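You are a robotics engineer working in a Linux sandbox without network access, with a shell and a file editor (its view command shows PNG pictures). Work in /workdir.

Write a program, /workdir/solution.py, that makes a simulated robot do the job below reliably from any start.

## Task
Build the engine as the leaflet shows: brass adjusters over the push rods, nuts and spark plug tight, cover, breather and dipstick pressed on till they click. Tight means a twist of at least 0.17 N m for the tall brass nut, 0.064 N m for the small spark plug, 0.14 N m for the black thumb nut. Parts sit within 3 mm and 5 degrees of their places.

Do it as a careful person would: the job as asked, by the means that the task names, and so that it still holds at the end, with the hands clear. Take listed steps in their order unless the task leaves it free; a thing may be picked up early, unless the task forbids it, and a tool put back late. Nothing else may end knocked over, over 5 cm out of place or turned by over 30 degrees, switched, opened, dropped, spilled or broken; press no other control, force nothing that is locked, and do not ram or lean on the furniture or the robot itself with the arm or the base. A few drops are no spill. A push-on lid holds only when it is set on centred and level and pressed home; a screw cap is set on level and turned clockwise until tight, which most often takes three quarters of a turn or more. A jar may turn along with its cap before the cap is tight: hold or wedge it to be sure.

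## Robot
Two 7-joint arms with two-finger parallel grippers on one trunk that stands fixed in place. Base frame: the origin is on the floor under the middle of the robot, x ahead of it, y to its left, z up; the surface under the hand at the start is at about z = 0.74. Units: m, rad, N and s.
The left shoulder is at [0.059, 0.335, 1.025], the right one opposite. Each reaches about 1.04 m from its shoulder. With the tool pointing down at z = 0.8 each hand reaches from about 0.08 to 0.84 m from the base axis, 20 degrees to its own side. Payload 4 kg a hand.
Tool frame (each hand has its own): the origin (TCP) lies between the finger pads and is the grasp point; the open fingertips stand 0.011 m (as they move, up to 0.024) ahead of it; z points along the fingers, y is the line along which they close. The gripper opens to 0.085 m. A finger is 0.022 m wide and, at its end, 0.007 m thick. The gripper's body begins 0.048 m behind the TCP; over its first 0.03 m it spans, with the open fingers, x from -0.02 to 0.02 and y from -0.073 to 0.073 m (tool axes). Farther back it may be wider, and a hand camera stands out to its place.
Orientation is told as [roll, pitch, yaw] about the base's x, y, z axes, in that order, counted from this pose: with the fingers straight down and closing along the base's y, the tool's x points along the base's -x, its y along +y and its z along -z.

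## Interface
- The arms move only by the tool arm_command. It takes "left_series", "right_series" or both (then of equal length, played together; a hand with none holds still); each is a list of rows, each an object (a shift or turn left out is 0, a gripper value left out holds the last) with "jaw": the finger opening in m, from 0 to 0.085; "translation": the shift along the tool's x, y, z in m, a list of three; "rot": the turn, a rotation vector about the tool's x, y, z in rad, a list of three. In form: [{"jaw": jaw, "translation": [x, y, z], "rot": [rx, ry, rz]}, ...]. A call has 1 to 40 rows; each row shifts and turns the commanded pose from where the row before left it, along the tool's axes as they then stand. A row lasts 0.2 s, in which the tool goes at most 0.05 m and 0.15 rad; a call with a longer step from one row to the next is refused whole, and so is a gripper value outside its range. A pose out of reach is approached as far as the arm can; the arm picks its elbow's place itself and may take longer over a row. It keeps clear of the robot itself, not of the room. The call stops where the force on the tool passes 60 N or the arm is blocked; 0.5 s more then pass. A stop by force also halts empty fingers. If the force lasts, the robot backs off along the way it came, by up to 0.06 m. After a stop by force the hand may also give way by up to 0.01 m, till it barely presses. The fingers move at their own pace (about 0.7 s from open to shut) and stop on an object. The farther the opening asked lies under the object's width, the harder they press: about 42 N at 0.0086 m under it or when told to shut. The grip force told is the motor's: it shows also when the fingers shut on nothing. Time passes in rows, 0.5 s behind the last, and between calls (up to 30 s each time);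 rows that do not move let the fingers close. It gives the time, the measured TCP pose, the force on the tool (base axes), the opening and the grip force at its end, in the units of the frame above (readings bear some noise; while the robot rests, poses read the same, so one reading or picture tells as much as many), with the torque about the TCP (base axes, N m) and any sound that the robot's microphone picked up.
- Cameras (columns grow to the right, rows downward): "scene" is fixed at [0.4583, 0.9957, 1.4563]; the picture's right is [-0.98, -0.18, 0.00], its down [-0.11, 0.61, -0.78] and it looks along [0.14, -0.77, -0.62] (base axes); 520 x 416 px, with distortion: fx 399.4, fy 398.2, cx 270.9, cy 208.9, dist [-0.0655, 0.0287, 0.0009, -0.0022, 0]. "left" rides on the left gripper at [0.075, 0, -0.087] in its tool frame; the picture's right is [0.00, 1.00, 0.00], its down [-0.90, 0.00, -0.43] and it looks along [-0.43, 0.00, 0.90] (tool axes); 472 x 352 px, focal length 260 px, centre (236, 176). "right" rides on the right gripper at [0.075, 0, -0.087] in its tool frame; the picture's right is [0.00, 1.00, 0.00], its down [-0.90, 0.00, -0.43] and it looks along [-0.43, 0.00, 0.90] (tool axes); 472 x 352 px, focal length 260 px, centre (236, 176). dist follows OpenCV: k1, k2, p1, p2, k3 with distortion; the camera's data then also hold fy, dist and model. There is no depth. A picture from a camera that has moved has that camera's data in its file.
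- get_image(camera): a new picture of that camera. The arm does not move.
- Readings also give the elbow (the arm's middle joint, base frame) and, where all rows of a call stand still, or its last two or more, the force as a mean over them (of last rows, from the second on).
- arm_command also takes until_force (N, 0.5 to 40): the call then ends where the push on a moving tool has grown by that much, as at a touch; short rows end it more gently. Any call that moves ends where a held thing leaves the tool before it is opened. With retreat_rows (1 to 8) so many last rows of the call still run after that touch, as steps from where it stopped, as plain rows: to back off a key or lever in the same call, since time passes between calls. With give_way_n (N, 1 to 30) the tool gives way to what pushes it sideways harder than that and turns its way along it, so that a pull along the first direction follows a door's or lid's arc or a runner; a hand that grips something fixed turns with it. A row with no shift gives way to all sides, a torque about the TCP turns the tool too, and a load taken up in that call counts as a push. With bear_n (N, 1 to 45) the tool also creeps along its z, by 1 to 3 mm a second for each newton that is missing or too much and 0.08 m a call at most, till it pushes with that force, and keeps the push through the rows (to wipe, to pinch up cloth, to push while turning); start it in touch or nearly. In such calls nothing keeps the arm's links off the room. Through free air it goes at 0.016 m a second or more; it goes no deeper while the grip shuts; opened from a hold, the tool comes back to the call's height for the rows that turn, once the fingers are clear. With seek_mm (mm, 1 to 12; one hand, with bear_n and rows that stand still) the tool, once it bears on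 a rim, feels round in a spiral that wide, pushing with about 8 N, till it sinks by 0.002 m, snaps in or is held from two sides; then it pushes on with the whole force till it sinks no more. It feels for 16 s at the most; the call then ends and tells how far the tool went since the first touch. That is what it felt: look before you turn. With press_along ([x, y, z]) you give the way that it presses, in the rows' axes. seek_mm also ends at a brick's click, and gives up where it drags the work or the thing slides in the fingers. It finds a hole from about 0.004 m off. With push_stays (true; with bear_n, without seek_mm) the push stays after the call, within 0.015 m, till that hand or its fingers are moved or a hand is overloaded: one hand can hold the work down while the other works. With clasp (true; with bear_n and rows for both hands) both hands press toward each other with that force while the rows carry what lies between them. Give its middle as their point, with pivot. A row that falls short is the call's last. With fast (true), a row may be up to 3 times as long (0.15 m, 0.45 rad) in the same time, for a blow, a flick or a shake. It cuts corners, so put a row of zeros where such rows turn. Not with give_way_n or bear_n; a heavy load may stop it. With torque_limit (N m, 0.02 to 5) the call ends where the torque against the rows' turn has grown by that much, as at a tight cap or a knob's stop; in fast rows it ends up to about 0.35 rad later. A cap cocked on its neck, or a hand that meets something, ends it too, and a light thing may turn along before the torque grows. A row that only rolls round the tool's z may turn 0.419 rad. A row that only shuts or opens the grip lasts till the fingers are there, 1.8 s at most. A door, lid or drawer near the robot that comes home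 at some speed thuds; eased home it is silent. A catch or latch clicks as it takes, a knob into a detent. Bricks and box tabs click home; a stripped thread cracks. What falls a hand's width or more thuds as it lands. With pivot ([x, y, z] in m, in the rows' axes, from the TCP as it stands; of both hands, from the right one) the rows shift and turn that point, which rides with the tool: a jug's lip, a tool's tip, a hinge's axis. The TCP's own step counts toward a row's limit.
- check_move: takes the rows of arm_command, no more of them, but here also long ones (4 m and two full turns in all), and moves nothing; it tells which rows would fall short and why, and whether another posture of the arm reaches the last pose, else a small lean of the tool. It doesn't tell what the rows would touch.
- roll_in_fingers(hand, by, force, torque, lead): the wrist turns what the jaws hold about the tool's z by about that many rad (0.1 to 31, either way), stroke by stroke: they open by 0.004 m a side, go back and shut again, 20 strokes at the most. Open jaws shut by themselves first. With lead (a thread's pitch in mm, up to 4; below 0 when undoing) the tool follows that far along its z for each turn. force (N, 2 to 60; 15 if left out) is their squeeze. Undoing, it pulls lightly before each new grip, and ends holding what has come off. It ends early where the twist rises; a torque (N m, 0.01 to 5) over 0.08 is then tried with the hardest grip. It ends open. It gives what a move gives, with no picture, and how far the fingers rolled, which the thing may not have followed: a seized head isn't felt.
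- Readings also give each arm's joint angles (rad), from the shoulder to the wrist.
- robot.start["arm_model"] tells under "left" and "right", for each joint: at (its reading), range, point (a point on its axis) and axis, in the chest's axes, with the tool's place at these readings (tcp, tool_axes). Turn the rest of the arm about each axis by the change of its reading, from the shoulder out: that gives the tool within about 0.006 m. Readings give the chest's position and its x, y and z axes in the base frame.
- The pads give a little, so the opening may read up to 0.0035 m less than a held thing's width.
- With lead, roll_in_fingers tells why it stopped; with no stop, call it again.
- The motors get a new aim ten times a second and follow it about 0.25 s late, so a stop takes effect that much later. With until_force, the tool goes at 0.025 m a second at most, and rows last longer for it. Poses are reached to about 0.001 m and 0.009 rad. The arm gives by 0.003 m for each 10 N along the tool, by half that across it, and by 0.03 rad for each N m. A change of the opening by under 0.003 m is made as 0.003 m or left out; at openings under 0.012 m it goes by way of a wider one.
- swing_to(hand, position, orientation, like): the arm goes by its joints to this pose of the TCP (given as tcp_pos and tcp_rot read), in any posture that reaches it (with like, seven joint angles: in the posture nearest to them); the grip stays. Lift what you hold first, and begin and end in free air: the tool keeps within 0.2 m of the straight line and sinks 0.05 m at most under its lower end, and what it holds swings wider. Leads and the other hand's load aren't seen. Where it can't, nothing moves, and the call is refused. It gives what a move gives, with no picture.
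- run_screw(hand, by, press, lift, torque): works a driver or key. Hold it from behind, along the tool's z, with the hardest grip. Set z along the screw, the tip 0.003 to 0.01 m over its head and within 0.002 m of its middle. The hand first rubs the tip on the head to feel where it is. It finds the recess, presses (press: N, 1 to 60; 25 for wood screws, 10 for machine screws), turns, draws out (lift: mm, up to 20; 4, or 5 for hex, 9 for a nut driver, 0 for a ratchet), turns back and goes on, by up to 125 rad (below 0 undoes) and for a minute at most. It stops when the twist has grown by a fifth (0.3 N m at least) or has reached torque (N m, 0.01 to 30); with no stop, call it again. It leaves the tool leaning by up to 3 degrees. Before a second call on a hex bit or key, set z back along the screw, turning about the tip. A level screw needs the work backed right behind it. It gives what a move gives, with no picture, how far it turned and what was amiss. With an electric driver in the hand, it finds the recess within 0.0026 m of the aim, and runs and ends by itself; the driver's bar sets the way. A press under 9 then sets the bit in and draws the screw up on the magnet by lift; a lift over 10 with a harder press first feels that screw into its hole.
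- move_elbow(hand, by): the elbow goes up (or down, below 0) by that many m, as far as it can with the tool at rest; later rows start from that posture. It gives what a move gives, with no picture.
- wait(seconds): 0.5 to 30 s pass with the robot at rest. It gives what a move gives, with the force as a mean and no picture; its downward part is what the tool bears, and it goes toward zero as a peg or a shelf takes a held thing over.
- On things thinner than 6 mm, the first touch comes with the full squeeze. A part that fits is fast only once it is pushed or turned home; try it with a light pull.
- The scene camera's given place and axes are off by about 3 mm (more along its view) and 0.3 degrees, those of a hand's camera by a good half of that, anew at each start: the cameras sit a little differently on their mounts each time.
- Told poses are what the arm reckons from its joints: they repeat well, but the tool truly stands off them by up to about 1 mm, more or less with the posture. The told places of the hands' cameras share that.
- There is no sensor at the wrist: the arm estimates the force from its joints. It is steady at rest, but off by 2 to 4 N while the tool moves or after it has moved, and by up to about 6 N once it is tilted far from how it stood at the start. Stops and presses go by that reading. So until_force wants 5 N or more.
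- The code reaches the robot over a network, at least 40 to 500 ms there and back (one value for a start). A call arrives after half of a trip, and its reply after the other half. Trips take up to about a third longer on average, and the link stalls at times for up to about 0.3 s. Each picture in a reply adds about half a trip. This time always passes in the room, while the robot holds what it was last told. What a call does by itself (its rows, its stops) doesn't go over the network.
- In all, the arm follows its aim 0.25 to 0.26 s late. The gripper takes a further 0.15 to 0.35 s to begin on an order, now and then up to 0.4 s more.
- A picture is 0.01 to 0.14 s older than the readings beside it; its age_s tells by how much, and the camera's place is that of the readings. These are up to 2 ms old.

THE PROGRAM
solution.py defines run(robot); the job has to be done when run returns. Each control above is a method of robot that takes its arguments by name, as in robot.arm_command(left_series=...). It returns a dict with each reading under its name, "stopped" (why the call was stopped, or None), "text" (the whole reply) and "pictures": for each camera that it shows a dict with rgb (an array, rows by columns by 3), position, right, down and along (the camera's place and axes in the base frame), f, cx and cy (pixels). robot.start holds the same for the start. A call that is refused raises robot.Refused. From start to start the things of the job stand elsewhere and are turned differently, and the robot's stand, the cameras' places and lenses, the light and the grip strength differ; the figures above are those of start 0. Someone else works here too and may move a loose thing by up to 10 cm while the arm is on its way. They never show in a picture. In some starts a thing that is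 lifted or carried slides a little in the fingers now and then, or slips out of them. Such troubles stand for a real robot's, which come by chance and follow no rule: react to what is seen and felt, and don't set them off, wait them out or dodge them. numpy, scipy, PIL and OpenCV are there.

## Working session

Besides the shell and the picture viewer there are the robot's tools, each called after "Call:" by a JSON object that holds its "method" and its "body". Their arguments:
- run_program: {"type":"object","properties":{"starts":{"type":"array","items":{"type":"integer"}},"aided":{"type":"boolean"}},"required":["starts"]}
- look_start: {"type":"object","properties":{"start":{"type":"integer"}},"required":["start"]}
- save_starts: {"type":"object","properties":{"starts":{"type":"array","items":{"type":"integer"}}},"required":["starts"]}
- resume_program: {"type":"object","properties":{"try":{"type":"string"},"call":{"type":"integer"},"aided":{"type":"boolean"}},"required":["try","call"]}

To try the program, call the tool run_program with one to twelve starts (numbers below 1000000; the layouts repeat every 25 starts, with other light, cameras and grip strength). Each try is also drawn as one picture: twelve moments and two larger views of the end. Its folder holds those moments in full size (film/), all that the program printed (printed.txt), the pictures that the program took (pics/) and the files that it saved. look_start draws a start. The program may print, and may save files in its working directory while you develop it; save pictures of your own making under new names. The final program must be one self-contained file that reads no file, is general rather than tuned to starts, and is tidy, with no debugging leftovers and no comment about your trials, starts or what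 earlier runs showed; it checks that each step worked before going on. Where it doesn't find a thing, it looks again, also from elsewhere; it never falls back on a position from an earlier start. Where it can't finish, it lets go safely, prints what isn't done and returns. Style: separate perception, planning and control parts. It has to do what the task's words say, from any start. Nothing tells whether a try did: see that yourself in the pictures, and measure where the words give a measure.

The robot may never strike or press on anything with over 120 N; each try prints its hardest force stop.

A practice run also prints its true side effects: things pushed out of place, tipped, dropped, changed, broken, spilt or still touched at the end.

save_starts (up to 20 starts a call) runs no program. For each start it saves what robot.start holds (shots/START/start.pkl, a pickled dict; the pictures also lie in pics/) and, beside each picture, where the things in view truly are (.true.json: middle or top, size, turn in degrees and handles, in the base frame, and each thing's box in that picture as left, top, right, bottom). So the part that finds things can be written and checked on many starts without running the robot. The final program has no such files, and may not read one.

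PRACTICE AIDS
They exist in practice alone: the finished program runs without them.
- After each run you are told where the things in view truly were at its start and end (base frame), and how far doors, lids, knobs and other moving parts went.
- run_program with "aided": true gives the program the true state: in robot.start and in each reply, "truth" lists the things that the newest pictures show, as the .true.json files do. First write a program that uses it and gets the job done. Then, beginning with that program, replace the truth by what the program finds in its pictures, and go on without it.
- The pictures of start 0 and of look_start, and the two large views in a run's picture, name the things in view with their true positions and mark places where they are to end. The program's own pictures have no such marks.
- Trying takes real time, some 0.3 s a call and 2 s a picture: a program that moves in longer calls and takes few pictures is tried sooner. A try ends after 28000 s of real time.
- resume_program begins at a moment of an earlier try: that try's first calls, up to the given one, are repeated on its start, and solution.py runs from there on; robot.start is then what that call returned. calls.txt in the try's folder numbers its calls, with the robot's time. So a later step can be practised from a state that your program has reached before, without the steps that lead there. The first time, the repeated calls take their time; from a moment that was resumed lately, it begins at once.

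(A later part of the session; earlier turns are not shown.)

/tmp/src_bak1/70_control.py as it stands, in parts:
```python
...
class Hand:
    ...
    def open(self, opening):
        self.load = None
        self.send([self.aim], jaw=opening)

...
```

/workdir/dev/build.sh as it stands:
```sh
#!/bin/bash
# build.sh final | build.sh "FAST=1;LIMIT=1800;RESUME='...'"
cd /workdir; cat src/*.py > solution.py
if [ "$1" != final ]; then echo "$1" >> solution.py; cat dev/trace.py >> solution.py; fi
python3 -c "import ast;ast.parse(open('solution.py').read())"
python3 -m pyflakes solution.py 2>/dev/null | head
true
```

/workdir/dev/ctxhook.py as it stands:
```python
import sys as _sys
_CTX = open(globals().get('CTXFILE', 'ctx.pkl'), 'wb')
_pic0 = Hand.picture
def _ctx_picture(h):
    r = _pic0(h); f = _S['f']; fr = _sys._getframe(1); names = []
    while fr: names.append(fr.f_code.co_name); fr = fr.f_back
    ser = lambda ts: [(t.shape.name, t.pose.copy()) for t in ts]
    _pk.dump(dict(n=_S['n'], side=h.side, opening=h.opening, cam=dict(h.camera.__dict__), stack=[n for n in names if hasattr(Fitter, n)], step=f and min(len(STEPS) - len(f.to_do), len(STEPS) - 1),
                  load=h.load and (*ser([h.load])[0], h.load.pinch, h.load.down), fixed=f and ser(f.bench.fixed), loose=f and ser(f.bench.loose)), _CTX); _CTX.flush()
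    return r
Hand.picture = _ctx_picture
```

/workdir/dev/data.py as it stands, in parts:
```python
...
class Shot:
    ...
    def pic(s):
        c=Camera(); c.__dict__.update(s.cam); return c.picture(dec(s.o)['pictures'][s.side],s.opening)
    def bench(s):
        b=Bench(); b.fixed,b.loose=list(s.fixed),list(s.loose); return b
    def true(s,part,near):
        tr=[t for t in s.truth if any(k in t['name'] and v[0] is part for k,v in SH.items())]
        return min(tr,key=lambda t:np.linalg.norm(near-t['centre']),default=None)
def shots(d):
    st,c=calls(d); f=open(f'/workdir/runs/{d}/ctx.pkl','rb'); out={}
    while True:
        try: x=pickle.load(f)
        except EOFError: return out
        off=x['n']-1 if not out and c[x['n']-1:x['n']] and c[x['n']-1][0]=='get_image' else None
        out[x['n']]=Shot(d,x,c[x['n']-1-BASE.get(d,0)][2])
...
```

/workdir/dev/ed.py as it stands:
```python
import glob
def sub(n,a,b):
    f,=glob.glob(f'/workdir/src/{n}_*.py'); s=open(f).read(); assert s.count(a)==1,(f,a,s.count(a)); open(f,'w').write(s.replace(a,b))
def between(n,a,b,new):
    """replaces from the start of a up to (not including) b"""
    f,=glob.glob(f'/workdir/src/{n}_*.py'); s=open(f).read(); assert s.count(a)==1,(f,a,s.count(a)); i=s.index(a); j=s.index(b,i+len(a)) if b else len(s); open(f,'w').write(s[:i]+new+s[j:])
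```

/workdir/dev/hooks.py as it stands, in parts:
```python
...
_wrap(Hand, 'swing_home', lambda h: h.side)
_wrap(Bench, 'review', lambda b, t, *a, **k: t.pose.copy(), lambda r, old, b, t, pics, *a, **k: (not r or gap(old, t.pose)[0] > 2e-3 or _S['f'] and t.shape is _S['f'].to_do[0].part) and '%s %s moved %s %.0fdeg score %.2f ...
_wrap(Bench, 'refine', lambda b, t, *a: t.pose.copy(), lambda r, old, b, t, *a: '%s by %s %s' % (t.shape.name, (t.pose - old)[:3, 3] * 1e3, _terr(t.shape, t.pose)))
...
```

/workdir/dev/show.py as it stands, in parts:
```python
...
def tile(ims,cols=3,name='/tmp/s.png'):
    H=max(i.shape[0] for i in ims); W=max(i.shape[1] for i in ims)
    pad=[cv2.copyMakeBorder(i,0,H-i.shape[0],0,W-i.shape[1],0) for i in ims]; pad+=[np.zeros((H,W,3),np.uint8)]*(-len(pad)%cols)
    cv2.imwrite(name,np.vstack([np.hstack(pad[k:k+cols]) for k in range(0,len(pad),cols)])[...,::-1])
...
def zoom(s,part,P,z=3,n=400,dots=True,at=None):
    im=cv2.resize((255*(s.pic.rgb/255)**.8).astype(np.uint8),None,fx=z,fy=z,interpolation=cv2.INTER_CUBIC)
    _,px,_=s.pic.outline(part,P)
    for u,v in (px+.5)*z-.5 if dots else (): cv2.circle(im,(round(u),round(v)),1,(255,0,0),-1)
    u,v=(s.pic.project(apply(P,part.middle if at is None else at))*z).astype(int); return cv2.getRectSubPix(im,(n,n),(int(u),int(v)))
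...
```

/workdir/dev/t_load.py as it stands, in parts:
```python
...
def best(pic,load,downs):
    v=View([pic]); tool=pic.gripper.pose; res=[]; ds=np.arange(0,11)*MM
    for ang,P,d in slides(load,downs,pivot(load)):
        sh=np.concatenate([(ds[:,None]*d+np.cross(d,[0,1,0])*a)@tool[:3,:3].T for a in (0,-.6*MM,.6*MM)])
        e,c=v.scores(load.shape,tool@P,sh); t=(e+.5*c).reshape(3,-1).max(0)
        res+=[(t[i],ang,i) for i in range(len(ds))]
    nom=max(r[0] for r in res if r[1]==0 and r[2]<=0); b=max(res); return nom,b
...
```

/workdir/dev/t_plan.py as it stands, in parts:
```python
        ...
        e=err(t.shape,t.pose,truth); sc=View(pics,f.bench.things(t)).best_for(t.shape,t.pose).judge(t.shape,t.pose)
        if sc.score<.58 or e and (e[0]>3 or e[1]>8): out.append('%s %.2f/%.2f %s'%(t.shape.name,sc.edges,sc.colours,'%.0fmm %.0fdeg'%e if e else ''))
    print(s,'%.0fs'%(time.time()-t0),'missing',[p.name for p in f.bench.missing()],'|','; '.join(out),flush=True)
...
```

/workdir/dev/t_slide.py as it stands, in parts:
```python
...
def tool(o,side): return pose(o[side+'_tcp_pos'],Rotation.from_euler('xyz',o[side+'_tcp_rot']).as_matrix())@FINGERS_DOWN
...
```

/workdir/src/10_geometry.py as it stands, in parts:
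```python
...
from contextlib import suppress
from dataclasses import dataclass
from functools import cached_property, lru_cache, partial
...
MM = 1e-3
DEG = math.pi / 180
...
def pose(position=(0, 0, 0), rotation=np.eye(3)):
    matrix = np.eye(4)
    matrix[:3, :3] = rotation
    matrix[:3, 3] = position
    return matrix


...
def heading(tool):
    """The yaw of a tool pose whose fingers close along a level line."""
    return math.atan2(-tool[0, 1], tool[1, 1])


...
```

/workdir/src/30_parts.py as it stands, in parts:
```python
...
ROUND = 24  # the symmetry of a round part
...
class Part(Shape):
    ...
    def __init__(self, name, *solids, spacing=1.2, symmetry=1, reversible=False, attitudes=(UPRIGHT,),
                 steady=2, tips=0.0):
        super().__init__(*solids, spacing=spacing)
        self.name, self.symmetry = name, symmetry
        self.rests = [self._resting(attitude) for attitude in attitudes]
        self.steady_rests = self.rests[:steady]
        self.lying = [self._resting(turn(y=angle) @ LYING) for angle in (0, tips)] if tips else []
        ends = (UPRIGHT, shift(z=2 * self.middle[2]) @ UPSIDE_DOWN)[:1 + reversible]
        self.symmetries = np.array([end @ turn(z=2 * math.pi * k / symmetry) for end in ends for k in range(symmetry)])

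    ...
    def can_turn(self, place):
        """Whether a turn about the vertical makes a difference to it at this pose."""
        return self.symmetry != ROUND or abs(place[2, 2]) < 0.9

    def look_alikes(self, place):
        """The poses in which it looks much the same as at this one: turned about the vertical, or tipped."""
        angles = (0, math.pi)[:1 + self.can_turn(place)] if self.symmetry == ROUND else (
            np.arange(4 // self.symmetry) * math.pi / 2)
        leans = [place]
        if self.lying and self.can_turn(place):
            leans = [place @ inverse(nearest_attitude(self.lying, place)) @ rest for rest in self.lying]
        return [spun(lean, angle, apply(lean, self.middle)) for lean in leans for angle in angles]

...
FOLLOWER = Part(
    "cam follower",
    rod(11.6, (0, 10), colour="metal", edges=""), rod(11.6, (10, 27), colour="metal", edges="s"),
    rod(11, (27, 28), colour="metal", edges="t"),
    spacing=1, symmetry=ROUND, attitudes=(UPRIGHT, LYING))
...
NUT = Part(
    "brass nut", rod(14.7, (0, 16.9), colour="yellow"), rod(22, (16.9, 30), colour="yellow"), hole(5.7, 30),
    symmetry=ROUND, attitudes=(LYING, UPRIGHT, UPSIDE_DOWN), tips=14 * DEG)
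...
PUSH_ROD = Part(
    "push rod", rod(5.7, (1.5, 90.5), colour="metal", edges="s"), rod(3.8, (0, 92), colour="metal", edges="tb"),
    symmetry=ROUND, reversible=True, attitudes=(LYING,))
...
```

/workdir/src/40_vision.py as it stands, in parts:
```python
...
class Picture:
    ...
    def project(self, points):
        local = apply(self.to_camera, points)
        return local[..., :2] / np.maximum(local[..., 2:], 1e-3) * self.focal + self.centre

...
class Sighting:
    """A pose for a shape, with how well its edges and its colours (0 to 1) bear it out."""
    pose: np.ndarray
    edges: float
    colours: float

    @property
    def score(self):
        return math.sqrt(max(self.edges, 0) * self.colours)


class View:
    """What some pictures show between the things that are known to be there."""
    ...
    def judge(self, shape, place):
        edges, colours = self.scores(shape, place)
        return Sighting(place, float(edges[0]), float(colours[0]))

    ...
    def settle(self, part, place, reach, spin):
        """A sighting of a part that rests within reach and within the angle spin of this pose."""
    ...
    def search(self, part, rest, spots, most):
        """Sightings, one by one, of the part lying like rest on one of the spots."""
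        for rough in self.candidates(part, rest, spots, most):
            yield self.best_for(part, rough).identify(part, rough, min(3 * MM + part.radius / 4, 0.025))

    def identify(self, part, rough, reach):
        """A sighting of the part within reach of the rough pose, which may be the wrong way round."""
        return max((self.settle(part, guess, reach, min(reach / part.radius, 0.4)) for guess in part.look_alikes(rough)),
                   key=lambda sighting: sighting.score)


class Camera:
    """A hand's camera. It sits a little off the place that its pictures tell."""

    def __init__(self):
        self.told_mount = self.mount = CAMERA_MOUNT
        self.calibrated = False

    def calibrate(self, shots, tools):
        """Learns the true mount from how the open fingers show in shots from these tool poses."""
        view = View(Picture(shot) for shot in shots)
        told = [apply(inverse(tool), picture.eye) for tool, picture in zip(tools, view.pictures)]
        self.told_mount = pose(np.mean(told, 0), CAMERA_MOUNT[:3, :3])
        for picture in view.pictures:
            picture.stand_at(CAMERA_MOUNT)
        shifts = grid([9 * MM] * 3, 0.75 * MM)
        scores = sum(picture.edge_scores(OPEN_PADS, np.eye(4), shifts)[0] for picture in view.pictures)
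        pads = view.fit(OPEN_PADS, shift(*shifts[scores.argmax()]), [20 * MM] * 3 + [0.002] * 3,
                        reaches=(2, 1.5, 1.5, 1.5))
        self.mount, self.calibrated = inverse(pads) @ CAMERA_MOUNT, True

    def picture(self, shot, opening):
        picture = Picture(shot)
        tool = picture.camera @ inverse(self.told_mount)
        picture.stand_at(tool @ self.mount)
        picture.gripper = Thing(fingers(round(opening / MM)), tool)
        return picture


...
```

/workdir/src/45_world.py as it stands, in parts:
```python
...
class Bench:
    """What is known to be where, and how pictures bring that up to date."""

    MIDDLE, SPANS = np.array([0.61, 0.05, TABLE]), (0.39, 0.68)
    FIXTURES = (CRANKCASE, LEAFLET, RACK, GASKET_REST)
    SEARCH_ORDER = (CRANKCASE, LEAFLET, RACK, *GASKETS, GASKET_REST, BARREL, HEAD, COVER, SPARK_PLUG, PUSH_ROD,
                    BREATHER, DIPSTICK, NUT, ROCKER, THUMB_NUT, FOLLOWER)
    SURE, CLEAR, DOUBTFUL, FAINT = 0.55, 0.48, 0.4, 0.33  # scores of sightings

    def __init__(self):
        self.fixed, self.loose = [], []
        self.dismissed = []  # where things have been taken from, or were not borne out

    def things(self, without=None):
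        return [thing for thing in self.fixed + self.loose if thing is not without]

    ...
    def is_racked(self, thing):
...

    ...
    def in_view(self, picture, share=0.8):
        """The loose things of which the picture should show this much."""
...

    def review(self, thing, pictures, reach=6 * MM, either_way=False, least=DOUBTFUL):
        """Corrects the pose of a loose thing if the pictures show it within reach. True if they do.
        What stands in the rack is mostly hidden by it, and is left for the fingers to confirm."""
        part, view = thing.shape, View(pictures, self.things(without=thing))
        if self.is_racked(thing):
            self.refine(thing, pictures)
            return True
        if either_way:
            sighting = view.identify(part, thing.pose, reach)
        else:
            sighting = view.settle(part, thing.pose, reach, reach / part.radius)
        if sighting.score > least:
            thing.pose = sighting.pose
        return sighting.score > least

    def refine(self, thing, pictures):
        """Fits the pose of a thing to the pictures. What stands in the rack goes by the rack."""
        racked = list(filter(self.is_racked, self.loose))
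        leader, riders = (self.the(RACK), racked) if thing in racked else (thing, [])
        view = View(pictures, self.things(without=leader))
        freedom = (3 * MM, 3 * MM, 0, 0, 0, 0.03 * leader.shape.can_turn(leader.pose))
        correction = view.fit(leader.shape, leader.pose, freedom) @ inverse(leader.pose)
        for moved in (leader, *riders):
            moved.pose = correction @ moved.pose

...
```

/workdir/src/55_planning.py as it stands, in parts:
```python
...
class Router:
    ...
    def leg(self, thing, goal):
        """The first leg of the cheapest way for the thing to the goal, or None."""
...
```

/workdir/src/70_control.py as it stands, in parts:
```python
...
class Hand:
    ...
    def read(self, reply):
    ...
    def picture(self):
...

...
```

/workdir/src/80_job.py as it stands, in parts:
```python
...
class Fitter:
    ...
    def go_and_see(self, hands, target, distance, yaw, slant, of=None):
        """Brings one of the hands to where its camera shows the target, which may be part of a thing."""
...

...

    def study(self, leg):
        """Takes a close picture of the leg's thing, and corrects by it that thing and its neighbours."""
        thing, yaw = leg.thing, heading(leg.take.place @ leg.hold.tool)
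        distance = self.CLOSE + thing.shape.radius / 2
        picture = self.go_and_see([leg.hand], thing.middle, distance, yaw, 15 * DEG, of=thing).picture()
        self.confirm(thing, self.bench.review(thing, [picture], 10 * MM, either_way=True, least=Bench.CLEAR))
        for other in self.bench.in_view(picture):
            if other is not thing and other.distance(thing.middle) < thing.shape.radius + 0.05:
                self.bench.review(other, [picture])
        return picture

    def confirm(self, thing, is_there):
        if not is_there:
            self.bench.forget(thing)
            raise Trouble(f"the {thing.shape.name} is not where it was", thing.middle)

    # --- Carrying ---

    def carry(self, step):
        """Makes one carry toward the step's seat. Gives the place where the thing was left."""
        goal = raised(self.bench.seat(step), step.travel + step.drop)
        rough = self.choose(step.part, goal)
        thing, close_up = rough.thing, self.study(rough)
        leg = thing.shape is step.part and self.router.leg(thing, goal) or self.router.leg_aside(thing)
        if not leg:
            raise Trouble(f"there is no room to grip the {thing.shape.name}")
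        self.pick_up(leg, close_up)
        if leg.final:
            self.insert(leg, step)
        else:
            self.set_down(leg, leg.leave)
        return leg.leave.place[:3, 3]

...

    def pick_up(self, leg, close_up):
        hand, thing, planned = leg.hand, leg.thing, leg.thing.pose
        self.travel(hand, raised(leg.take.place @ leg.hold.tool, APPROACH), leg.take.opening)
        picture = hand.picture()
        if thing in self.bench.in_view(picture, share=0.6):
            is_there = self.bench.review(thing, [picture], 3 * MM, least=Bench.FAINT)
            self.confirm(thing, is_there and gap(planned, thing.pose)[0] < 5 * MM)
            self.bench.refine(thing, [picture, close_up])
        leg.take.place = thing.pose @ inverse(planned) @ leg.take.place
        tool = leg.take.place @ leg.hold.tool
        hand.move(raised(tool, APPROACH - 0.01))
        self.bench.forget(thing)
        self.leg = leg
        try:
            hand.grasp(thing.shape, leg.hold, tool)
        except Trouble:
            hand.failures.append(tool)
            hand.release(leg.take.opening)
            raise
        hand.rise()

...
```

```bash
cd /workdir && cat > dev/t_study.py <<'EOF'
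exec(open('/workdir/dev/show.py').read())
only=sys.argv[1].split(',')
for d in sys.argv[2:]:
    S=shots(d); out=[]
    for n,s in S.items():
        if s.stack[0] not in('study','pick_up') or not s.loose: continue
        b=s.bench(); pic=s.pic; tool=pic.gripper.pose
        if s.stack[0]=='study': th=min(b.loose,key=lambda t:np.linalg.norm(pic.project(t.middle)-pic.centre))
        else: th=min(b.loose,key=lambda t:np.linalg.norm((t.middle-tool[:3,3])[:2])+.02*(t.shape is not s.part))
        if only!=['all'] and not any(k in th.shape.name for k in only) or b.is_racked(th): continue
        v=View([pic],b.things(th)); part=th.shape; reach=10e-3
        sg=[v.settle(part,g,reach,min(reach/part.radius,.4)) for g in part.look_alikes(th.pose)]
        t=s.true(part,th.middle)
        print(d[4:],n,s.stack[0][:5],part.name,'true tilt',t and t['tilt'],' '.join('%.0f:%.2f/%.2f'%(math.degrees(math.acos(x.pose[2,2])),x.edges,x.score) for x in sg),flush=True)
EOF
(python3 dev/t_study.py "brass" 037_start0 037_start107 037_start111 037_start106 > /tmp/a.txt 2>&1 &  python3 dev/t_study.py "brass" 038_start0 038_start101 038_start106 038_start111 > /tmp/b.txt 2>&1; wait); cat /tmp/a.txt /tmp/b.txt | grep -v "tilt 0 \|tilt 180 "
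```

```text
start0 209 study brass nut true tilt 90 90:0.58/0.76 90:0.22/0.42 76:0.38/0.61 76:0.20/0.39
start0 212 pick_ brass nut true tilt 90 90:0.59/0.77 90:0.28/0.50 76:0.36/0.60 76:0.22/0.42
start0 230 study brass nut true tilt 90 90:0.52/0.72 90:0.21/0.38 76:0.32/0.55 76:0.17/0.34
start0 233 pick_ brass nut true tilt 90 90:0.68/0.71 90:0.26/0.40 76:0.39/0.57 76:0.21/0.34
start0 245 study brass nut true tilt 90 90:0.51/0.72 90:0.23/0.41 76:0.33/0.57 76:0.20/0.37
start0 248 pick_ brass nut true tilt 90 90:0.65/0.73 90:0.26/0.44 76:0.37/0.56 76:0.21/0.32
start0 268 study brass nut true tilt 90 90:0.52/0.68 90:0.22/0.37 76:0.33/0.55 76:0.14/0.31
start0 271 pick_ brass nut true tilt 90 90:0.53/0.68 90:0.23/0.41 76:0.33/0.54 76:0.16/0.34
start0 286 study brass nut true tilt 90 90:0.51/0.72 90:0.21/0.40 76:0.33/0.56 76:0.20/0.38
start0 289 pick_ brass nut true tilt 90 90:0.54/0.73 90:0.21/0.37 76:0.34/0.57 76:0.19/0.38
start0 303 study brass nut true tilt 90 90:0.55/0.74 90:0.19/0.37 76:0.33/0.56 76:0.12/0.31
start0 306 pick_ brass nut true tilt 90 90:0.62/0.67 90:0.23/0.33 76:0.37/0.60 76:0.19/0.25
start0 316 study brass nut true tilt 90 90:0.54/0.73 90:0.20/0.40 76:0.35/0.59 76:0.16/0.33
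start0 319 pick_ brass nut true tilt 90 90:0.62/0.63 90:0.23/0.32 76:0.38/0.61 76:0.15/0.27
start0 329 study brass nut true tilt 90 90:0.56/0.75 90:0.25/0.44 76:0.33/0.56 76:0.14/0.32
start0 332 pick_ brass nut true tilt 90 90:0.62/0.66 90:0.25/0.35 76:0.38/0.62 76:0.16/0.29
start0 343 study brass nut true tilt 90 90:0.54/0.73 90:0.23/0.42 76:0.34/0.57 76:0.14/0.32
start0 346 pick_ brass nut true tilt 90 90:0.64/0.67 90:0.25/0.35 76:0.37/0.61 76:0.11/0.25
start0 356 study brass nut true tilt 90 90:0.54/0.74 90:0.21/0.38 76:0.34/0.57 76:0.14/0.32
start0 359 pick_ brass nut true tilt 90 90:0.60/0.64 90:0.27/0.37 76:0.38/0.61 76:0.16/0.28
start0 369 study brass nut true tilt 90 90:0.55/0.74 90:0.23/0.42 76:0.35/0.58 76:0.09/0.27
start0 372 pick_ brass nut true tilt 90 90:0.61/0.65 90:0.24/0.38 76:0.40/0.62 76:0.17/0.29
start0 384 study brass nut true tilt 90 90:0.56/0.75 90:0.21/0.40 76:0.34/0.57 76:0.17/0.34
start0 387 pick_ brass nut true tilt 90 90:0.63/0.67 90:0.25/0.35 76:0.37/0.60 76:0.16/0.28
start0 397 study brass nut true tilt 90 90:0.53/0.73 90:0.21/0.40 76:0.34/0.57 76:0.07/0.24
start0 400 pick_ brass nut true tilt 90 90:0.63/0.67 90:0.24/0.34 76:0.37/0.60 76:0.16/0.28
start0 410 study brass nut true tilt 90 90:0.54/0.74 90:0.21/0.40 76:0.35/0.58 76:0.13/0.31
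start0 413 pick_ brass nut true tilt 90 90:0.61/0.65 90:0.29/0.37 76:0.39/0.62 76:0.16/0.27
start0 424 study brass nut true tilt 90 90:0.55/0.74 90:0.17/0.36 76:0.35/0.58 76:0.17/0.34
start0 427 pick_ brass nut true tilt 90 90:0.61/0.66 90:0.23/0.35 76:0.37/0.60 76:0.16/0.31
start0 437 study brass nut true tilt 90 90:0.53/0.73 90:0.17/0.37 76:0.33/0.57 76:0.13/0.31
start0 440 pick_ brass nut true tilt 90 90:0.64/0.67 90:0.26/0.34 76:0.37/0.61 76:0.15/0.27
start0 451 study brass nut true tilt 90 90:0.56/0.75 90:0.23/0.42 76:0.35/0.58 76:0.19/0.36
start0 454 pick_ brass nut true tilt 90 90:0.62/0.66 90:0.22/0.33 76:0.39/0.62 76:0.16/0.29
start107 189 study brass nut true tilt 90 90:0.49/0.70 90:0.16/0.35 76:0.34/0.57 76:0.16/0.35
start107 192 pick_ brass nut true tilt 90 90:0.71/0.84 90:0.28/0.47 76:0.40/0.63 76:0.21/0.34
start107 212 study brass nut true tilt 90 90:0.57/0.75 90:0.22/0.43 76:0.35/0.58 76:0.03/0.17
start107 216 pick_ brass nut true tilt 90 90:0.65/0.81 90:0.29/0.50 76:0.41/0.63 76:0.20/0.39
start107 235 study brass nut true tilt 90 90:0.56/0.75 90:0.20/0.39 76:0.36/0.60 76:0.16/0.34
start107 238 pick_ brass nut true tilt 90 90:0.61/0.78 90:0.19/0.39 76:0.31/0.55 76:0.19/0.36
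start107 252 study brass nut true tilt 90 90:0.55/0.73 90:0.25/0.42 76:0.37/0.60 76:0.19/0.37
start107 255 pick_ brass nut true tilt 90 90:0.64/0.67 90:0.23/0.33 76:0.39/0.62 76:0.12/0.26
start107 265 study brass nut true tilt 90 90:0.57/0.75 90:0.20/0.39 76:0.38/0.61 76:0.16/0.34
start107 268 pick_ brass nut true tilt 90 90:0.61/0.64 90:0.22/0.36 76:0.39/0.62 76:0.14/0.28
start107 278 study brass nut true tilt 90 90:0.57/0.76 90:0.21/0.39 76:0.38/0.60 76:0.14/0.32
start107 281 pick_ brass nut true tilt 90 90:0.62/0.64 90:0.21/0.34 76:0.39/0.62 76:0.12/0.23
start107 292 study brass nut true tilt 90 90:0.57/0.75 90:0.21/0.39 76:0.37/0.59 76:0.20/0.38
start107 295 pick_ brass nut true tilt 90 90:0.62/0.64 90:0.17/0.29 76:0.38/0.62 76:0.16/0.30
start107 305 study brass nut true tilt 90 90:0.56/0.74 90:0.21/0.40 76:0.38/0.60 76:0.20/0.38
start107 308 pick_ brass nut true tilt 90 90:0.65/0.66 90:0.19/0.32 76:0.40/0.63 76:0.13/0.26
start107 318 study brass nut true tilt 90 90:0.56/0.75 90:0.21/0.40 76:0.36/0.60 76:0.21/0.40
start107 321 pick_ brass nut true tilt 90 90:0.63/0.68 90:0.23/0.36 76:0.41/0.64 76:0.20/0.31
start107 339 study brass nut true tilt 90 90:0.52/0.71 90:0.16/0.35 76:0.33/0.57 76:0.19/0.37
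start107 342 pick_ brass nut true tilt 90 90:0.53/0.72 90:0.18/0.37 76:0.34/0.58 76:0.17/0.36
start107 358 study brass nut true tilt 90 90:0.49/0.70 90:0.18/0.37 76:0.32/0.55 76:0.15/0.32
start107 362 pick_ brass nut true tilt 90 90:0.65/0.80 90:0.22/0.40 76:0.38/0.62 76:0.16/0.33
start111 180 study brass nut true tilt 90 90:0.46/0.67 90:0.23/0.41 76:0.29/0.53 76:0.18/0.36
start111 183 pick_ brass nut true tilt 90 90:0.63/0.79 90:0.25/0.44 76:0.36/0.60 76:0.16/0.34
start111 204 study brass nut true tilt 90 90:0.51/0.71 90:0.25/0.41 76:0.33/0.57 76:0.16/0.34
start111 207 pick_ brass nut true tilt 90 90:0.60/0.76 90:0.25/0.44 76:0.35/0.58 76:0.20/0.36
start111 225 study brass nut true tilt 90 90:0.53/0.73 90:0.22/0.42 76:0.40/0.63 76:0.22/0.41
start111 228 pick_ brass nut true tilt 90 90:0.55/0.74 90:0.21/0.39 76:0.36/0.59 76:0.16/0.34
start111 245 study brass nut true tilt 94 90:0.40/0.62 90:0.17/0.35 76:0.22/0.46 76:0.15/0.34
start111 248 pick_ brass nut true tilt 94 90:0.36/0.60 90:0.18/0.39 76:0.22/0.46 76:0.17/0.37
start111 263 study brass nut true tilt 90 90:0.56/0.75 90:0.23/0.40 76:0.32/0.56 76:0.18/0.35
start111 266 pick_ brass nut true tilt 90 90:0.63/0.73 90:0.25/0.40 76:0.39/0.62 76:0.16/0.30
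start0 188 study brass nut true tilt 90 90:0.57/0.76 90:0.21/0.40 76:0.39/0.61 76:0.24/0.42
start0 191 pick_ brass nut true tilt 90 90:0.60/0.78 90:0.27/0.50 76:0.35/0.59 76:0.21/0.43
start0 209 study brass nut true tilt 90 90:0.50/0.71 90:0.17/0.36 76:0.33/0.57 76:0.18/0.37
start0 212 pick_ brass nut true tilt 90 90:0.68/0.70 90:0.26/0.37 76:0.40/0.56 76:0.20/0.32
start0 231 study brass nut true tilt 90 90:0.50/0.71 90:0.24/0.43 76:0.33/0.57 76:0.17/0.36
start0 234 pick_ brass nut true tilt 90 90:0.53/0.73 90:0.19/0.39 76:0.32/0.55 76:0.20/0.40
start0 249 study brass nut true tilt 90 90:0.53/0.73 90:0.19/0.40 76:0.37/0.61 76:0.15/0.34
start0 252 pick_ brass nut true tilt 90 90:0.64/0.78 90:0.25/0.45 76:0.38/0.61 76:0.14/0.33
start0 271 study brass nut true tilt 90 90:0.54/0.71 90:0.21/0.36 76:0.33/0.52 76:0.17/0.34
start0 274 pick_ brass nut true tilt 90 90:0.56/0.67 90:0.23/0.37 76:0.33/0.52 76:0.20/0.34
start0 288 study brass nut true tilt 90 90:0.56/0.75 90:0.21/0.40 76:0.34/0.58 76:0.19/0.38
start0 291 pick_ brass nut true tilt 90 90:0.64/0.80 90:0.25/0.47 76:0.41/0.64 76:0.20/0.40
start101 180 study brass nut true tilt 90 90:0.55/0.74 90:0.21/0.39 76:0.37/0.60 76:0.13/0.33
start101 183 pick_ brass nut true tilt 90 90:0.64/0.56 90:0.23/0.29 76:0.42/0.62 76:0.14/0.25
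start101 203 study brass nut true tilt 90 90:0.54/0.73 90:0.16/0.35 76:0.36/0.59 76:0.17/0.34
start101 206 pick_ brass nut true tilt 90 90:0.70/0.83 90:0.28/0.48 76:0.39/0.63 76:0.18/0.35
start101 224 study brass nut true tilt 90 90:0.45/0.67 90:0.21/0.40 76:0.43/0.65 76:0.28/0.45
start101 227 pick_ brass nut true tilt 90 90:0.54/0.72 90:0.25/0.43 76:0.48/0.67 76:0.25/0.44
start101 241 study brass nut true tilt 90 90:0.56/0.75 90:0.20/0.39 76:0.39/0.61 76:0.24/0.42
start101 244 pick_ brass nut true tilt 90 90:0.64/0.80 90:0.28/0.47 76:0.38/0.62 76:0.17/0.37
start101 264 study brass nut true tilt 90 90:0.46/0.68 90:0.15/0.37 76:0.44/0.66 76:0.16/0.38
start101 267 pick_ brass nut true tilt 90 90:0.59/0.77 90:0.22/0.44 76:0.45/0.66 76:0.24/0.45
start101 281 study brass nut true tilt 90 90:0.50/0.68 90:0.23/0.40 76:0.34/0.56 76:0.20/0.38
start101 285 pick_ brass nut true tilt 90 90:0.63/0.79 90:0.28/0.46 76:0.37/0.61 76:0.21/0.36
start106 192 study brass nut true tilt 90 90:0.68/0.82 90:0.24/0.43 76:0.39/0.62 76:0.17/0.34
start106 195 pick_ brass nut true tilt 90 90:0.65/0.80 90:0.25/0.43 76:0.36/0.60 76:0.16/0.31
start106 216 study brass nut true tilt 90 90:0.49/0.70 90:0.22/0.39 76:0.34/0.58 76:0.22/0.41
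start106 221 pick_ brass nut true tilt 90 90:0.53/0.72 90:0.21/0.37 76:0.34/0.58 76:0.15/0.34
start106 236 study brass nut true tilt 90 90:0.52/0.72 90:0.22/0.40 76:0.35/0.58 76:0.21/0.40
start106 240 pick_ brass nut true tilt 90 90:0.66/0.80 90:0.25/0.43 76:0.38/0.62 76:0.15/0.32
start106 261 study brass nut true tilt 90 90:0.51/0.71 90:0.15/0.36 76:0.47/0.68 76:0.28/0.46
start106 264 pick_ brass nut true tilt 90 90:0.51/0.71 90:0.21/0.39 76:0.51/0.72 76:0.22/0.42
start106 278 study brass nut true tilt 90 90:0.63/0.80 90:0.27/0.48 76:0.36/0.59 76:0.19/0.36
start106 281 pick_ brass nut true tilt 90 90:0.62/0.79 90:0.22/0.40 76:0.37/0.61 76:0.17/0.36
start106 301 study brass nut true tilt 90 90:0.41/0.64 90:0.18/0.40 76:0.44/0.66 76:0.22/0.42
start106 304 pick_ brass nut true tilt 90 90:0.64/0.80 90:0.25/0.46 76:0.51/0.71 76:0.21/0.42
start106 318 study brass nut true tilt 90 90:0.54/0.73 90:0.20/0.38 76:0.37/0.60 76:0.15/0.32
start106 321 pick_ brass nut true tilt 90 90:0.68/0.77 90:0.29/0.44 76:0.42/0.64 76:0.16/0.33
start111 198 study brass nut true tilt 90 90:0.43/0.65 90:0.22/0.41 76:0.29/0.53 76:0.15/0.34
start111 201 pick_ brass nut true tilt 90 90:0.64/0.80 90:0.25/0.45 76:0.38/0.61 76:0.14/0.34
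start111 222 study brass nut true tilt 90 90:0.52/0.71 90:0.24/0.42 76:0.32/0.56 76:0.19/0.37
start111 225 pick_ brass nut true tilt 90 90:0.61/0.77 90:0.25/0.43 76:0.36/0.59 76:0.18/0.34
start111 244 study brass nut true tilt 90 90:0.54/0.74 90:0.21/0.40 76:0.41/0.62 76:0.17/0.37
start111 247 pick_ brass nut true tilt 90 90:0.55/0.74 90:0.21/0.40 76:0.36/0.59 76:0.14/0.34
start111 262 study brass nut true tilt 76 90:0.37/0.58 90:0.23/0.41 76:0.56/0.75 76:0.16/0.34
start111 265 pick_ brass nut true tilt 76 90:0.37/0.57 90:0.22/0.39 76:0.60/0.77 76:0.17/0.34
start111 284 study brass nut true tilt 94 90:0.45/0.67 90:0.14/0.32 76:0.22/0.47 76:0.17/0.36
start111 287 pick_ brass nut true tilt 94 90:0.40/0.63 90:0.15/0.37 76:0.22/0.47 76:0.17/0.37
start111 305 study brass nut true tilt 90 90:0.53/0.73 90:0.24/0.40 76:0.34/0.58 76:0.22/0.39
start111 308 pick_ brass nut true tilt 90 90:0.67/0.81 90:0.32/0.50 76:0.37/0.59 76:0.21/0.36
```

```bash
cd /workdir && cat > /tmp/e2.py <<'EOF'
exec(open('/workdir/dev/ed.py').read())
sub(40,'''    """A pose for a shape, with how well its edges and its colours (0 to 1) bear it out."""
    pose: np.ndarray
    edges: float
    colours: float
''','''    """A pose for a shape, with how well its edges and its colours (0 to 1) bear it out,
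    and by how much its score leads that of poses which look much the same."""
    pose: np.ndarray
    edges: float
    colours: float
    lead: float = 1.0
''')
between(40,'        return max((self.settle(part, guess','\n\nclass Camera','''        spin = min(reach / part.radius, 0.4)
        best, *others = sorted((self.settle(part, guess, reach, spin) for guess in part.look_alikes(rough)),
                               key=lambda sighting: -sighting.score)
        return replace(best, lead=best.score - others[0].score) if others else best
''')
sub(10,'import dataclass','import dataclass, replace')
sub(30,'''        angles = (0, math.pi)[:1 + self.can_turn(place)] if self.symmetry == ROUND else (
            np.arange(4 // self.symmetry) * math.pi / 2)
        leans = [place]
''','''        leans, angles = [place], np.arange(4 // self.symmetry) * math.pi / 2
        if self.symmetry == ROUND:
            angles = (0, math.pi) if self.can_turn(place) and not self.reversible else (0,)
''')
sub(30,'self.name, self.symmetry = name, symmetry','self.name, self.symmetry, self.reversible = name, symmetry, reversible')
between(45,'    def review(self, thing','    def refine','''    def review(self, thing, pictures, reach=6 * MM, either_way=False, least=DOUBTFUL):
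        """Corrects the pose of a loose thing if the pictures show it within reach, and then gives the
        sighting. What stands in the rack is mostly hidden by it, and is left for the fingers to confirm."""
        part, view = thing.shape, View(pictures, self.things(without=thing))
        if self.is_racked(thing):
            self.refine(thing, pictures)
            return view.judge(part, thing.pose)
        if either_way:
            sighting = view.identify(part, thing.pose, reach)
        else:
            sighting = view.settle(part, thing.pose, reach, reach / part.radius)
        if sighting.score < least:
            return None
        thing.pose = sighting.pose
        return sighting

''')
between(80,'    def study(self, leg):','    def confirm','''    def study(self, leg):
        """Takes close pictures of the leg's thing until it is clear how it lies, and corrects by them
        that thing and its neighbours."""
        thing, yaw, pictures = leg.thing, heading(leg.take.place @ leg.hold.tool), []
        distance = self.CLOSE + thing.shape.radius / 2
        for turned, slant in ((0, 15), (90, 35), (-90, 35)):
            self.go_and_see([leg.hand], thing.middle, distance, yaw + turned * DEG, slant * DEG, of=thing)
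            pictures.append(leg.hand.picture())
            sighting = self.bench.review(thing, pictures, 10 * MM, either_way=True, least=Bench.CLEAR)
            self.confirm(thing, sighting)
            if sighting.lead > 0.08:
                break
        for other in self.bench.in_view(pictures[0]):
            if other is not thing and other.distance(thing.middle) < thing.shape.radius + 0.05:
                self.bench.review(other, pictures[:1])
        return pictures

''')
sub(80,'thing, close_up = rough','thing, close_ups = rough')
sub(80,'self.pick_up(leg, close_up)\n','self.pick_up(leg, close_ups)\n')
sub(80,'def pick_up(self, leg, close_up):','def pick_up(self, leg, close_ups):')
sub(80,'[picture, close_up]','[picture, *close_ups]')
EOF
python3 /tmp/e2.py && sed -i "s/(t.shape.name, r, (t.middle/(t.shape.name, r and 'lead %.2f' % r.lead, (t.middle/" dev/hooks.py && dev/build.sh final
cat > dev/t_study.py <<'EOF'
exec(open('/workdir/dev/show.py').read())
res={}
for d in sys.argv[1:]:
    S=shots(d)
    for n,s in S.items():
        if s.stack[0]!='study' or not s.loose: continue
        b=s.bench(); pic=s.pic
        th=min(b.loose,key=lambda t:np.linalg.norm(pic.project(t.middle)-pic.centre))
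        if th.shape is NUT or b.is_racked(th): continue
        x=View([pic],b.things(th)).identify(th.shape,th.pose,10e-3)
        res.setdefault(th.shape.name,[]).append('%.2f'%x.score+('' if x.lead==1 else '/%.2f'%x.lead))
for k,v in res.items(): print(k,' '.join(v))
EOF
(python3 dev/t_study.py 037_start0 037_start107 037_start111 037_start106 > /tmp/a.txt 2>&1 &  python3 dev/t_study.py 038_start0 038_start101 038_start106 038_start111 > /tmp/b.txt 2>&1; wait); cat /tmp/a.txt /tmp/b.txt
```

```text
cam follower 0.65 0.76 0.47 0.59 0.66 0.62 0.51 0.59 0.49
base gasket 0.92/0.25 0.93/0.25 0.93/0.23
barrel 0.90/0.29 0.77/0.19 0.91/0.25 0.89/0.29
head gasket 0.89/0.23 0.88/0.25 0.86/0.24
cylinder head 0.80/0.27 0.83/0.27 0.80/0.28
rocker 0.76/0.15
thumb nut 0.90
rocker cover 0.91/0.91
dipstick 0.69/0.54
breather 0.70
push rod 0.49
cam follower 0.65 0.73 0.51 0.60 0.56 0.78 0.64 0.59
base gasket 0.91/0.24 0.93/0.24 0.91/0.26 0.93/0.24
barrel 0.90/0.29 0.90/0.29 0.90/0.24 0.90/0.29 0.88/0.29
head gasket 0.88/0.24 0.90/0.24 0.88/0.25 0.87/0.24
cylinder head 0.79/0.25 0.82/0.23 0.80/0.24 0.80/0.28
rocker 0.79/0.12 0.81/0.13 0.79/0.10 0.80/0.12 0.80/0.13 0.81/0.13 0.80/0.11 0.80/0.13 0.79/0.11 0.79/0.13 0.79/0.12 0.78/0.13 0.79/0.11 0.81/0.14 0.79/0.11 0.76/0.13
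thumb nut 0.85 0.88
rocker cover 0.93/0.93 0.93/0.93 0.93/0.93 0.92/0.92 0.93/0.93 0.92/0.92 0.91/0.91
dipstick 0.71/0.54 0.73/0.57 0.68/0.68 0.62/0.47
breather 0.71 0.69
push rod 0.79 0.47 0.79 0.77 0.76 0.09
```

```bash
cd /workdir && cat > /tmp/v.py <<'EOF'
exec(open('/workdir/dev/show.py').read())
ims=[]
for d in ['037_start107','037_start111','037_start106','038_start101','038_start0']:
    S=shots(d)
    for n,s in S.items():
        if s.stack[0]!='study' or s.part is not FOLLOWER: continue
        b=s.bench(); pic=s.pic
        th=min(b.loose,key=lambda t:np.linalg.norm(pic.project(t.middle)-pic.centre))
        x=View([pic],b.things(th)).identify(th.shape,th.pose,10e-3)
        im=zoom(s,FOLLOWER,x.pose,z=6,n=260,dots=len(ims)%2==0); cv2.putText(im,'%s %.2f/%.2f'%(d[9:],x.edges,x.colours),(3,18),0,.6,(255,255,0),1); ims.append(im)
tile(ims,5)
EOF
python3 /tmp/v.py
```

```text
(no output)
```

View /tmp/s.png

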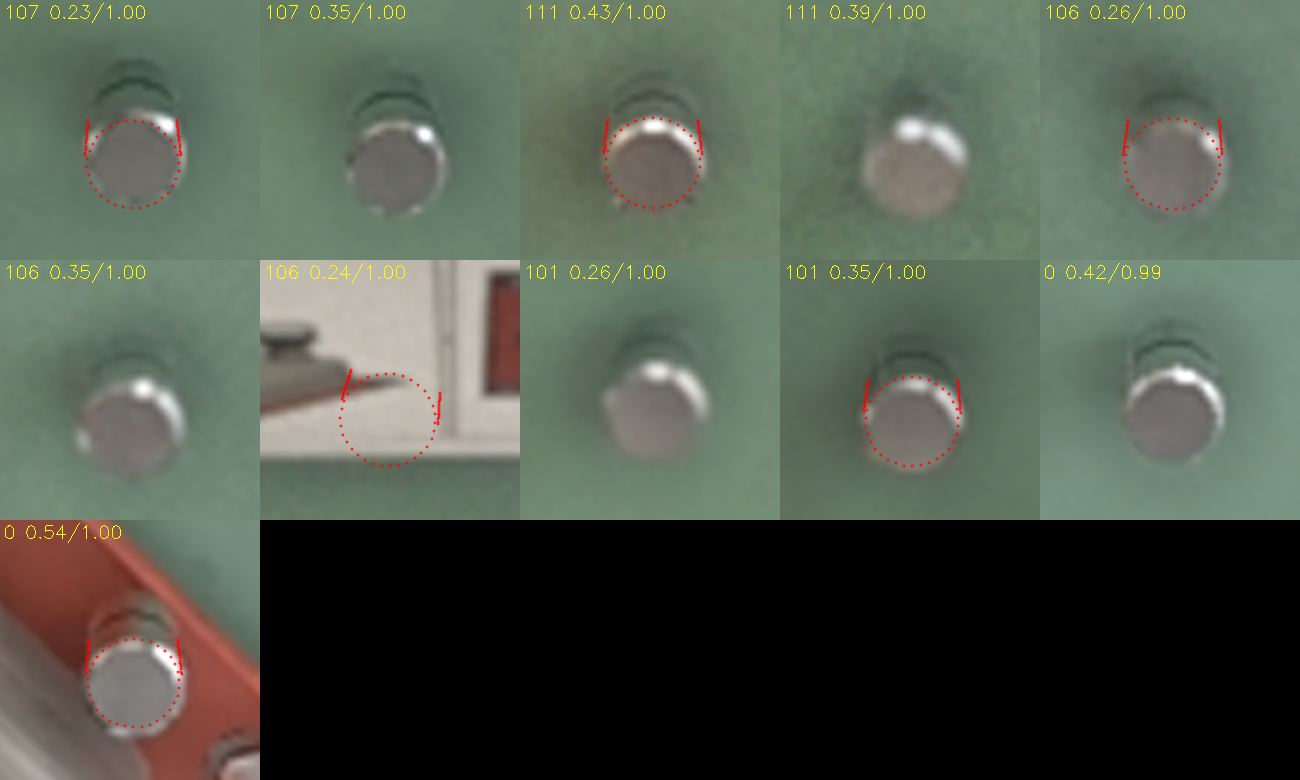

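```bash
cd /workdir && cat > /tmp/e3.py <<'EOF'
exec(open('/workdir/dev/ed.py').read())
sub(45,'SURE, CLEAR, DOUBTFUL, FAINT = 0.55, 0.48, 0.4, 0.33','SURE, DOUBTFUL, FAINT = 0.55, 0.4, 0.33')
sub(80,'''        distance = self.CLOSE + thing.shape.radius / 2
''','''        distance = self.CLOSE + thing.shape.radius / 2
        least = Bench.SURE if thing.shape is PUSH_ROD else Bench.DOUBTFUL  # any bright edge resembles a rod
''')
sub(80,'least=Bench.CLEAR)','least=least)')
EOF
python3 /tmp/e3.py; ls /tmp/bench*.pkl | tr '\n' ' '; (python3 dev/t_route.py 100 101 102 103 104 105 > /tmp/a.txt 2>&1 &  python3 dev/t_route.py 106 107 108 109 110 111 > /tmp/b.txt 2>&1; wait); cat /tmp/a.txt /tmp/b.txt | python3 -c "
import sys,re
for l in sys.stdin:
    m=re.search(r'plug:.*',l); print(l[:9],'NONE' in l or 'FAIL' in l or '!' in l, m.group(0) if m else l)
"
```

```text
/tmp/bench100.pkl /tmp/bench101.pkl /tmp/bench102.pkl /tmp/bench103.pkl /tmp/bench104.pkl /tmp/bench105.pkl /tmp/bench106.pkl /tmp/bench107.pkl /tmp/bench108.pkl /tmp/bench109.pkl /tmp/bench110.pkl /tmp/bench111.pkl 100 16s f False plug:r(104/14>-120/14 c0.7 p14,14) sl150/0 z41 rod:r(-15/-14>0/-14 c1.0 p14,14) rod:r(-30/-14>0/-14 c1.0 p14,14) rock:r(-142/14>179/14 c2.8 p14,9) nut:l(105/14>29/14 c0.5 p14,14) sl135/0 z3 cove:l(149/29>179/29 c3.4 p14,14) pl14/0 dips:r(-22/0>-60/90 c6.8 p14,14) pl29/0 brea:r(-15/14>-45/14 c0.4 p14,14) pr135/0
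101 16s f False plug:r(105/14>-120/14 c0.7 p14,14) sl150/0 z41 rod:r(-14/-14>0/-14 c1.0 p14,14) rod:r(-44/0>14/0 c1.0 p14,14) rock:r(-151/0>179/0 c3.0 p14,9) nut:r(-45/14>-90/14 c0.5 p14,14) sl135/0 z3 cove:r(128/14>179/14 c2.2 p14,14) pl14/0 dips:l(25/-30>-135/59 c5.3 p9,14) pl29/0 brea:r(-30/14>-45/14 c0.4 p14,14) pr135/0
102 15s f False plug:r(120/14>-149/14 c0.8 p14,14) sl150/0 z41 rod:r(-29/-14>0/-14 c1.0 p14,14) rod:r(-29/-14>0/-14 c1.0 p14,14) rock:r(-141/-14>0/-14 c1.9 p14,9) nut:r(-45/14>-89/14 c0.5 p14,14) sl135/0 z3 cove:r(161/45>-60/45 c7.5 p12,12)l(29/14>-179/14 c0.6 p14,14) pl14/0 dips:r(123/-30>-59/59 c4.3 p14,14) pl29/0 brea:r(-75/14>-74/14 c0.5 p14,14) pr135/0
103 14s f False plug:r(105/14>-120/14 c0.7 p14,14) sl150/0 z41 rod:r(-14/-14>0/-14 c1.0 p14,14) rod:r(-29/-14>0/-14 c1.0 p14,14) rock:l(59/0>0/0 c1.4 p14,9) nut:l(59/14>29/14 c0.4 p14,14) sl135/0 z3 cove:r(-159/14>179/14 c0.8 p14,14) pl14/0 dips:r(48/-45>-45/45 c5.8 p14,9) pl29/0 brea:r(-30/14>-45/14 c0.4 p14,14) pr135/0
104 13s f False plug:l(134/29>75/29 c1.3 p14,14) sl150/0 z41 rod:r(-30/-14>15/-14 c1.9 p14,14) rod:r(-30/-14>15/-14 c1.3 p14,14) rock:l(128/14>-179/14 c1.5 p14,9) nut:l(0/0>30/0 c0.3 p14,14) sl150/0 z3 cove:l(105/14>-179/14 c0.8 p14,14) pl14/0 dips:r(-131/60>15/-29 c4.2 p14,9) pl29/0 brea:r(-150/14>-89/14 c0.7 p14,14) pl135/0
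105 14s f False plug:r(90/14>-89/14 c0.6 p14,14) sl135/0 z41 rod:r(-44/0>-14/0 c0.4 p14,14) rod:r(-44/0>-149/0 c0.6 p14,14) rock:r(-103/14>-179/14 c1.5 p14,9) nut:r(180/14>-59/14 c1.0 p14,14) sr-135/0 z3 cove:r(-14/0>0/0 c0.4 p14,14) pr0/0 dips:r(-106/29>-59/29 c8.5 p14,14)r(-59/-30>-59/59 c4.3 p14,14) pl29/0 brea:r(-75/14>-29/14 c0.4 p14,14) pr135/0
106 17s f False plug:r(89/14>-90/14 c0.6 p14,14) sl135/0 z41 rod:r(-45/0>-30/0 c0.4 p14,14) rod:r(-45/0>-150/0 c0.6 p14,14) rock:r(-5/0>0/0 c1.5 p14,9) nut:l(0/0>14/0 c0.3 p14,14) sr-135/0 z3 cove:r(-45/0>0/0 c0.5 p14,14) pr0/0 dips:r(-125/29>-59/29 c8.0 p14,14)r(-59/-30>-60/59 c4.3 p14,14) pl29/0 brea:r(90/14>-30/14 c0.5 p14,14) pr135/0
107 16s f False plug:r(104/14>-119/14 c0.7 p14,14) sl150/0 z41 rod:r(-15/-14>0/-14 c1.0 p14,14) rod:r(-30/-14>0/-14 c1.0 p14,14) rock:l(154/0>0/0 c1.6 p14,9) nut:l(105/14>30/14 c0.5 p14,14) sl135/0 z3 cove:r(83/14>-179/14 c0.7 p14,14) pl14/0 dips:r(-96/-30>-59/59 c4.2 p14,14) pl29/0 brea:r(-30/14>-44/14 c0.4 p14,14) pr135/0
108 19s f False plug:r(104/14>-120/14 c0.7 p14,14) sl150/0 z41 rod:r(-15/-14>0/-14 c1.0 p14,14) rod:r(-30/-14>0/-14 c1.0 p14,14) rock:r(177/14>179/14 c1.6 p14,9) nut:r(-150/14>-90/14 c1.4 p14,14) sl135/0 z3 cove:l(-171/14>179/14 c0.9 p14,14) pl14/0 dips:r(56/-30>-60/59 c4.8 p14,14) pl29/0 brea:r(-150/29>-60/29 c1.2 p14,14) pl135/0
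109 16s f False plug:r(105/14>-120/14 c0.7 p14,14) sl150/0 z41 rod:r(-14/-14>0/-14 c1.0 p14,14) rod:r(-44/0>14/0 c1.0 p14,14) rock:r(-162/0>179/0 c3.0 p14,9) nut:l(0/0>14/0 c0.3 p14,14) sl135/0 z3 cove:r(71/14>179/14 c0.7 p14,14) pl14/0 dips:l(131/15>59/15 c8.5 p14,14)l(59/-30>-135/59 c4.3 p14,14) pl29/0 brea:r(-30/14>-45/14 c0.4 p14,14) pr135/0
110 17s f False plug:l(105/29>59/29 c1.2 p14,14) sl150/0 z41 rod:r(-14/-14>14/-14 c1.0 p14,14) rod:r(-14/-14>0/-14 c1.0 p14,14) rock:r(-120/14>-5/14 c0.6 p14,14)l(29/14>179/14 c1.3 p14,9) nut:l(90/14>29/14 c0.5 p14,14) sl150/0 z3 cove:r(-39/14>179/14 c0.9 p14,14) pl14/0 dips:r(-110/60>119/-29 c4.2 p14,9) pl29/0 brea:r(-45/14>-60/14 c0.4 p14,14) pr135/0
111 11s f False plug:l(149/14>44/14 c1.0 p14,14) sl150/0 z41 rod:r(-90/14>-135/14 c2.1 p14,14) rod:r(-15/-14>14/-14 c1.4 p14,14) rock:l(4/0>179/0 c1.3 p14,9) nut:l(90/14>29/14 c0.5 p14,14) sl150/0 z3 cove:r(-128/45>179/45 c3.6 p14,14) pl29/0 dips:r(143/-30>-60/59 c4.4 p14,14) pl29/0 brea:r(-45/14>-75/14 c0.5 p14,14) pl135/0
```

```bash
cd /workdir && dev/build.sh "LIMIT=5400" && tail -3 solution.py | cut -c1-100 && cat dev/ctxhook.py
```

```text
        _log(_tb.format_exc()); print(_tb.format_exc()[-500:])
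        if globals().get('REPLAY'): raise
    _log('END real %.0f cpu %.0f' % (_tm.time() - t0, _tm.process_time() - c0))
import sys as _sys
_CTX = open(globals().get('CTXFILE', 'ctx.pkl'), 'wb')
_pic0 = Hand.picture
def _ctx_picture(h):
    r = _pic0(h); f = _S['f']; fr = _sys._getframe(1); names = []
    while fr: names.append(fr.f_code.co_name); fr = fr.f_back
    ser = lambda ts: [(t.shape.name, t.pose.copy()) for t in ts]
    _pk.dump(dict(n=_S['n'], side=h.side, opening=h.opening, cam=dict(h.camera.__dict__), stack=[n for n in names if hasattr(Fitter, n)], step=f and min(len(STEPS) - len(f.to_do), len(STEPS) - 1),
                  load=h.load and (*ser([h.load])[0], h.load.pinch, h.load.down), fixed=f and ser(f.bench.fixed), loose=f and ser(f.bench.loose)), _CTX); _CTX.flush()
    return r
Hand.picture = _ctx_picture
```

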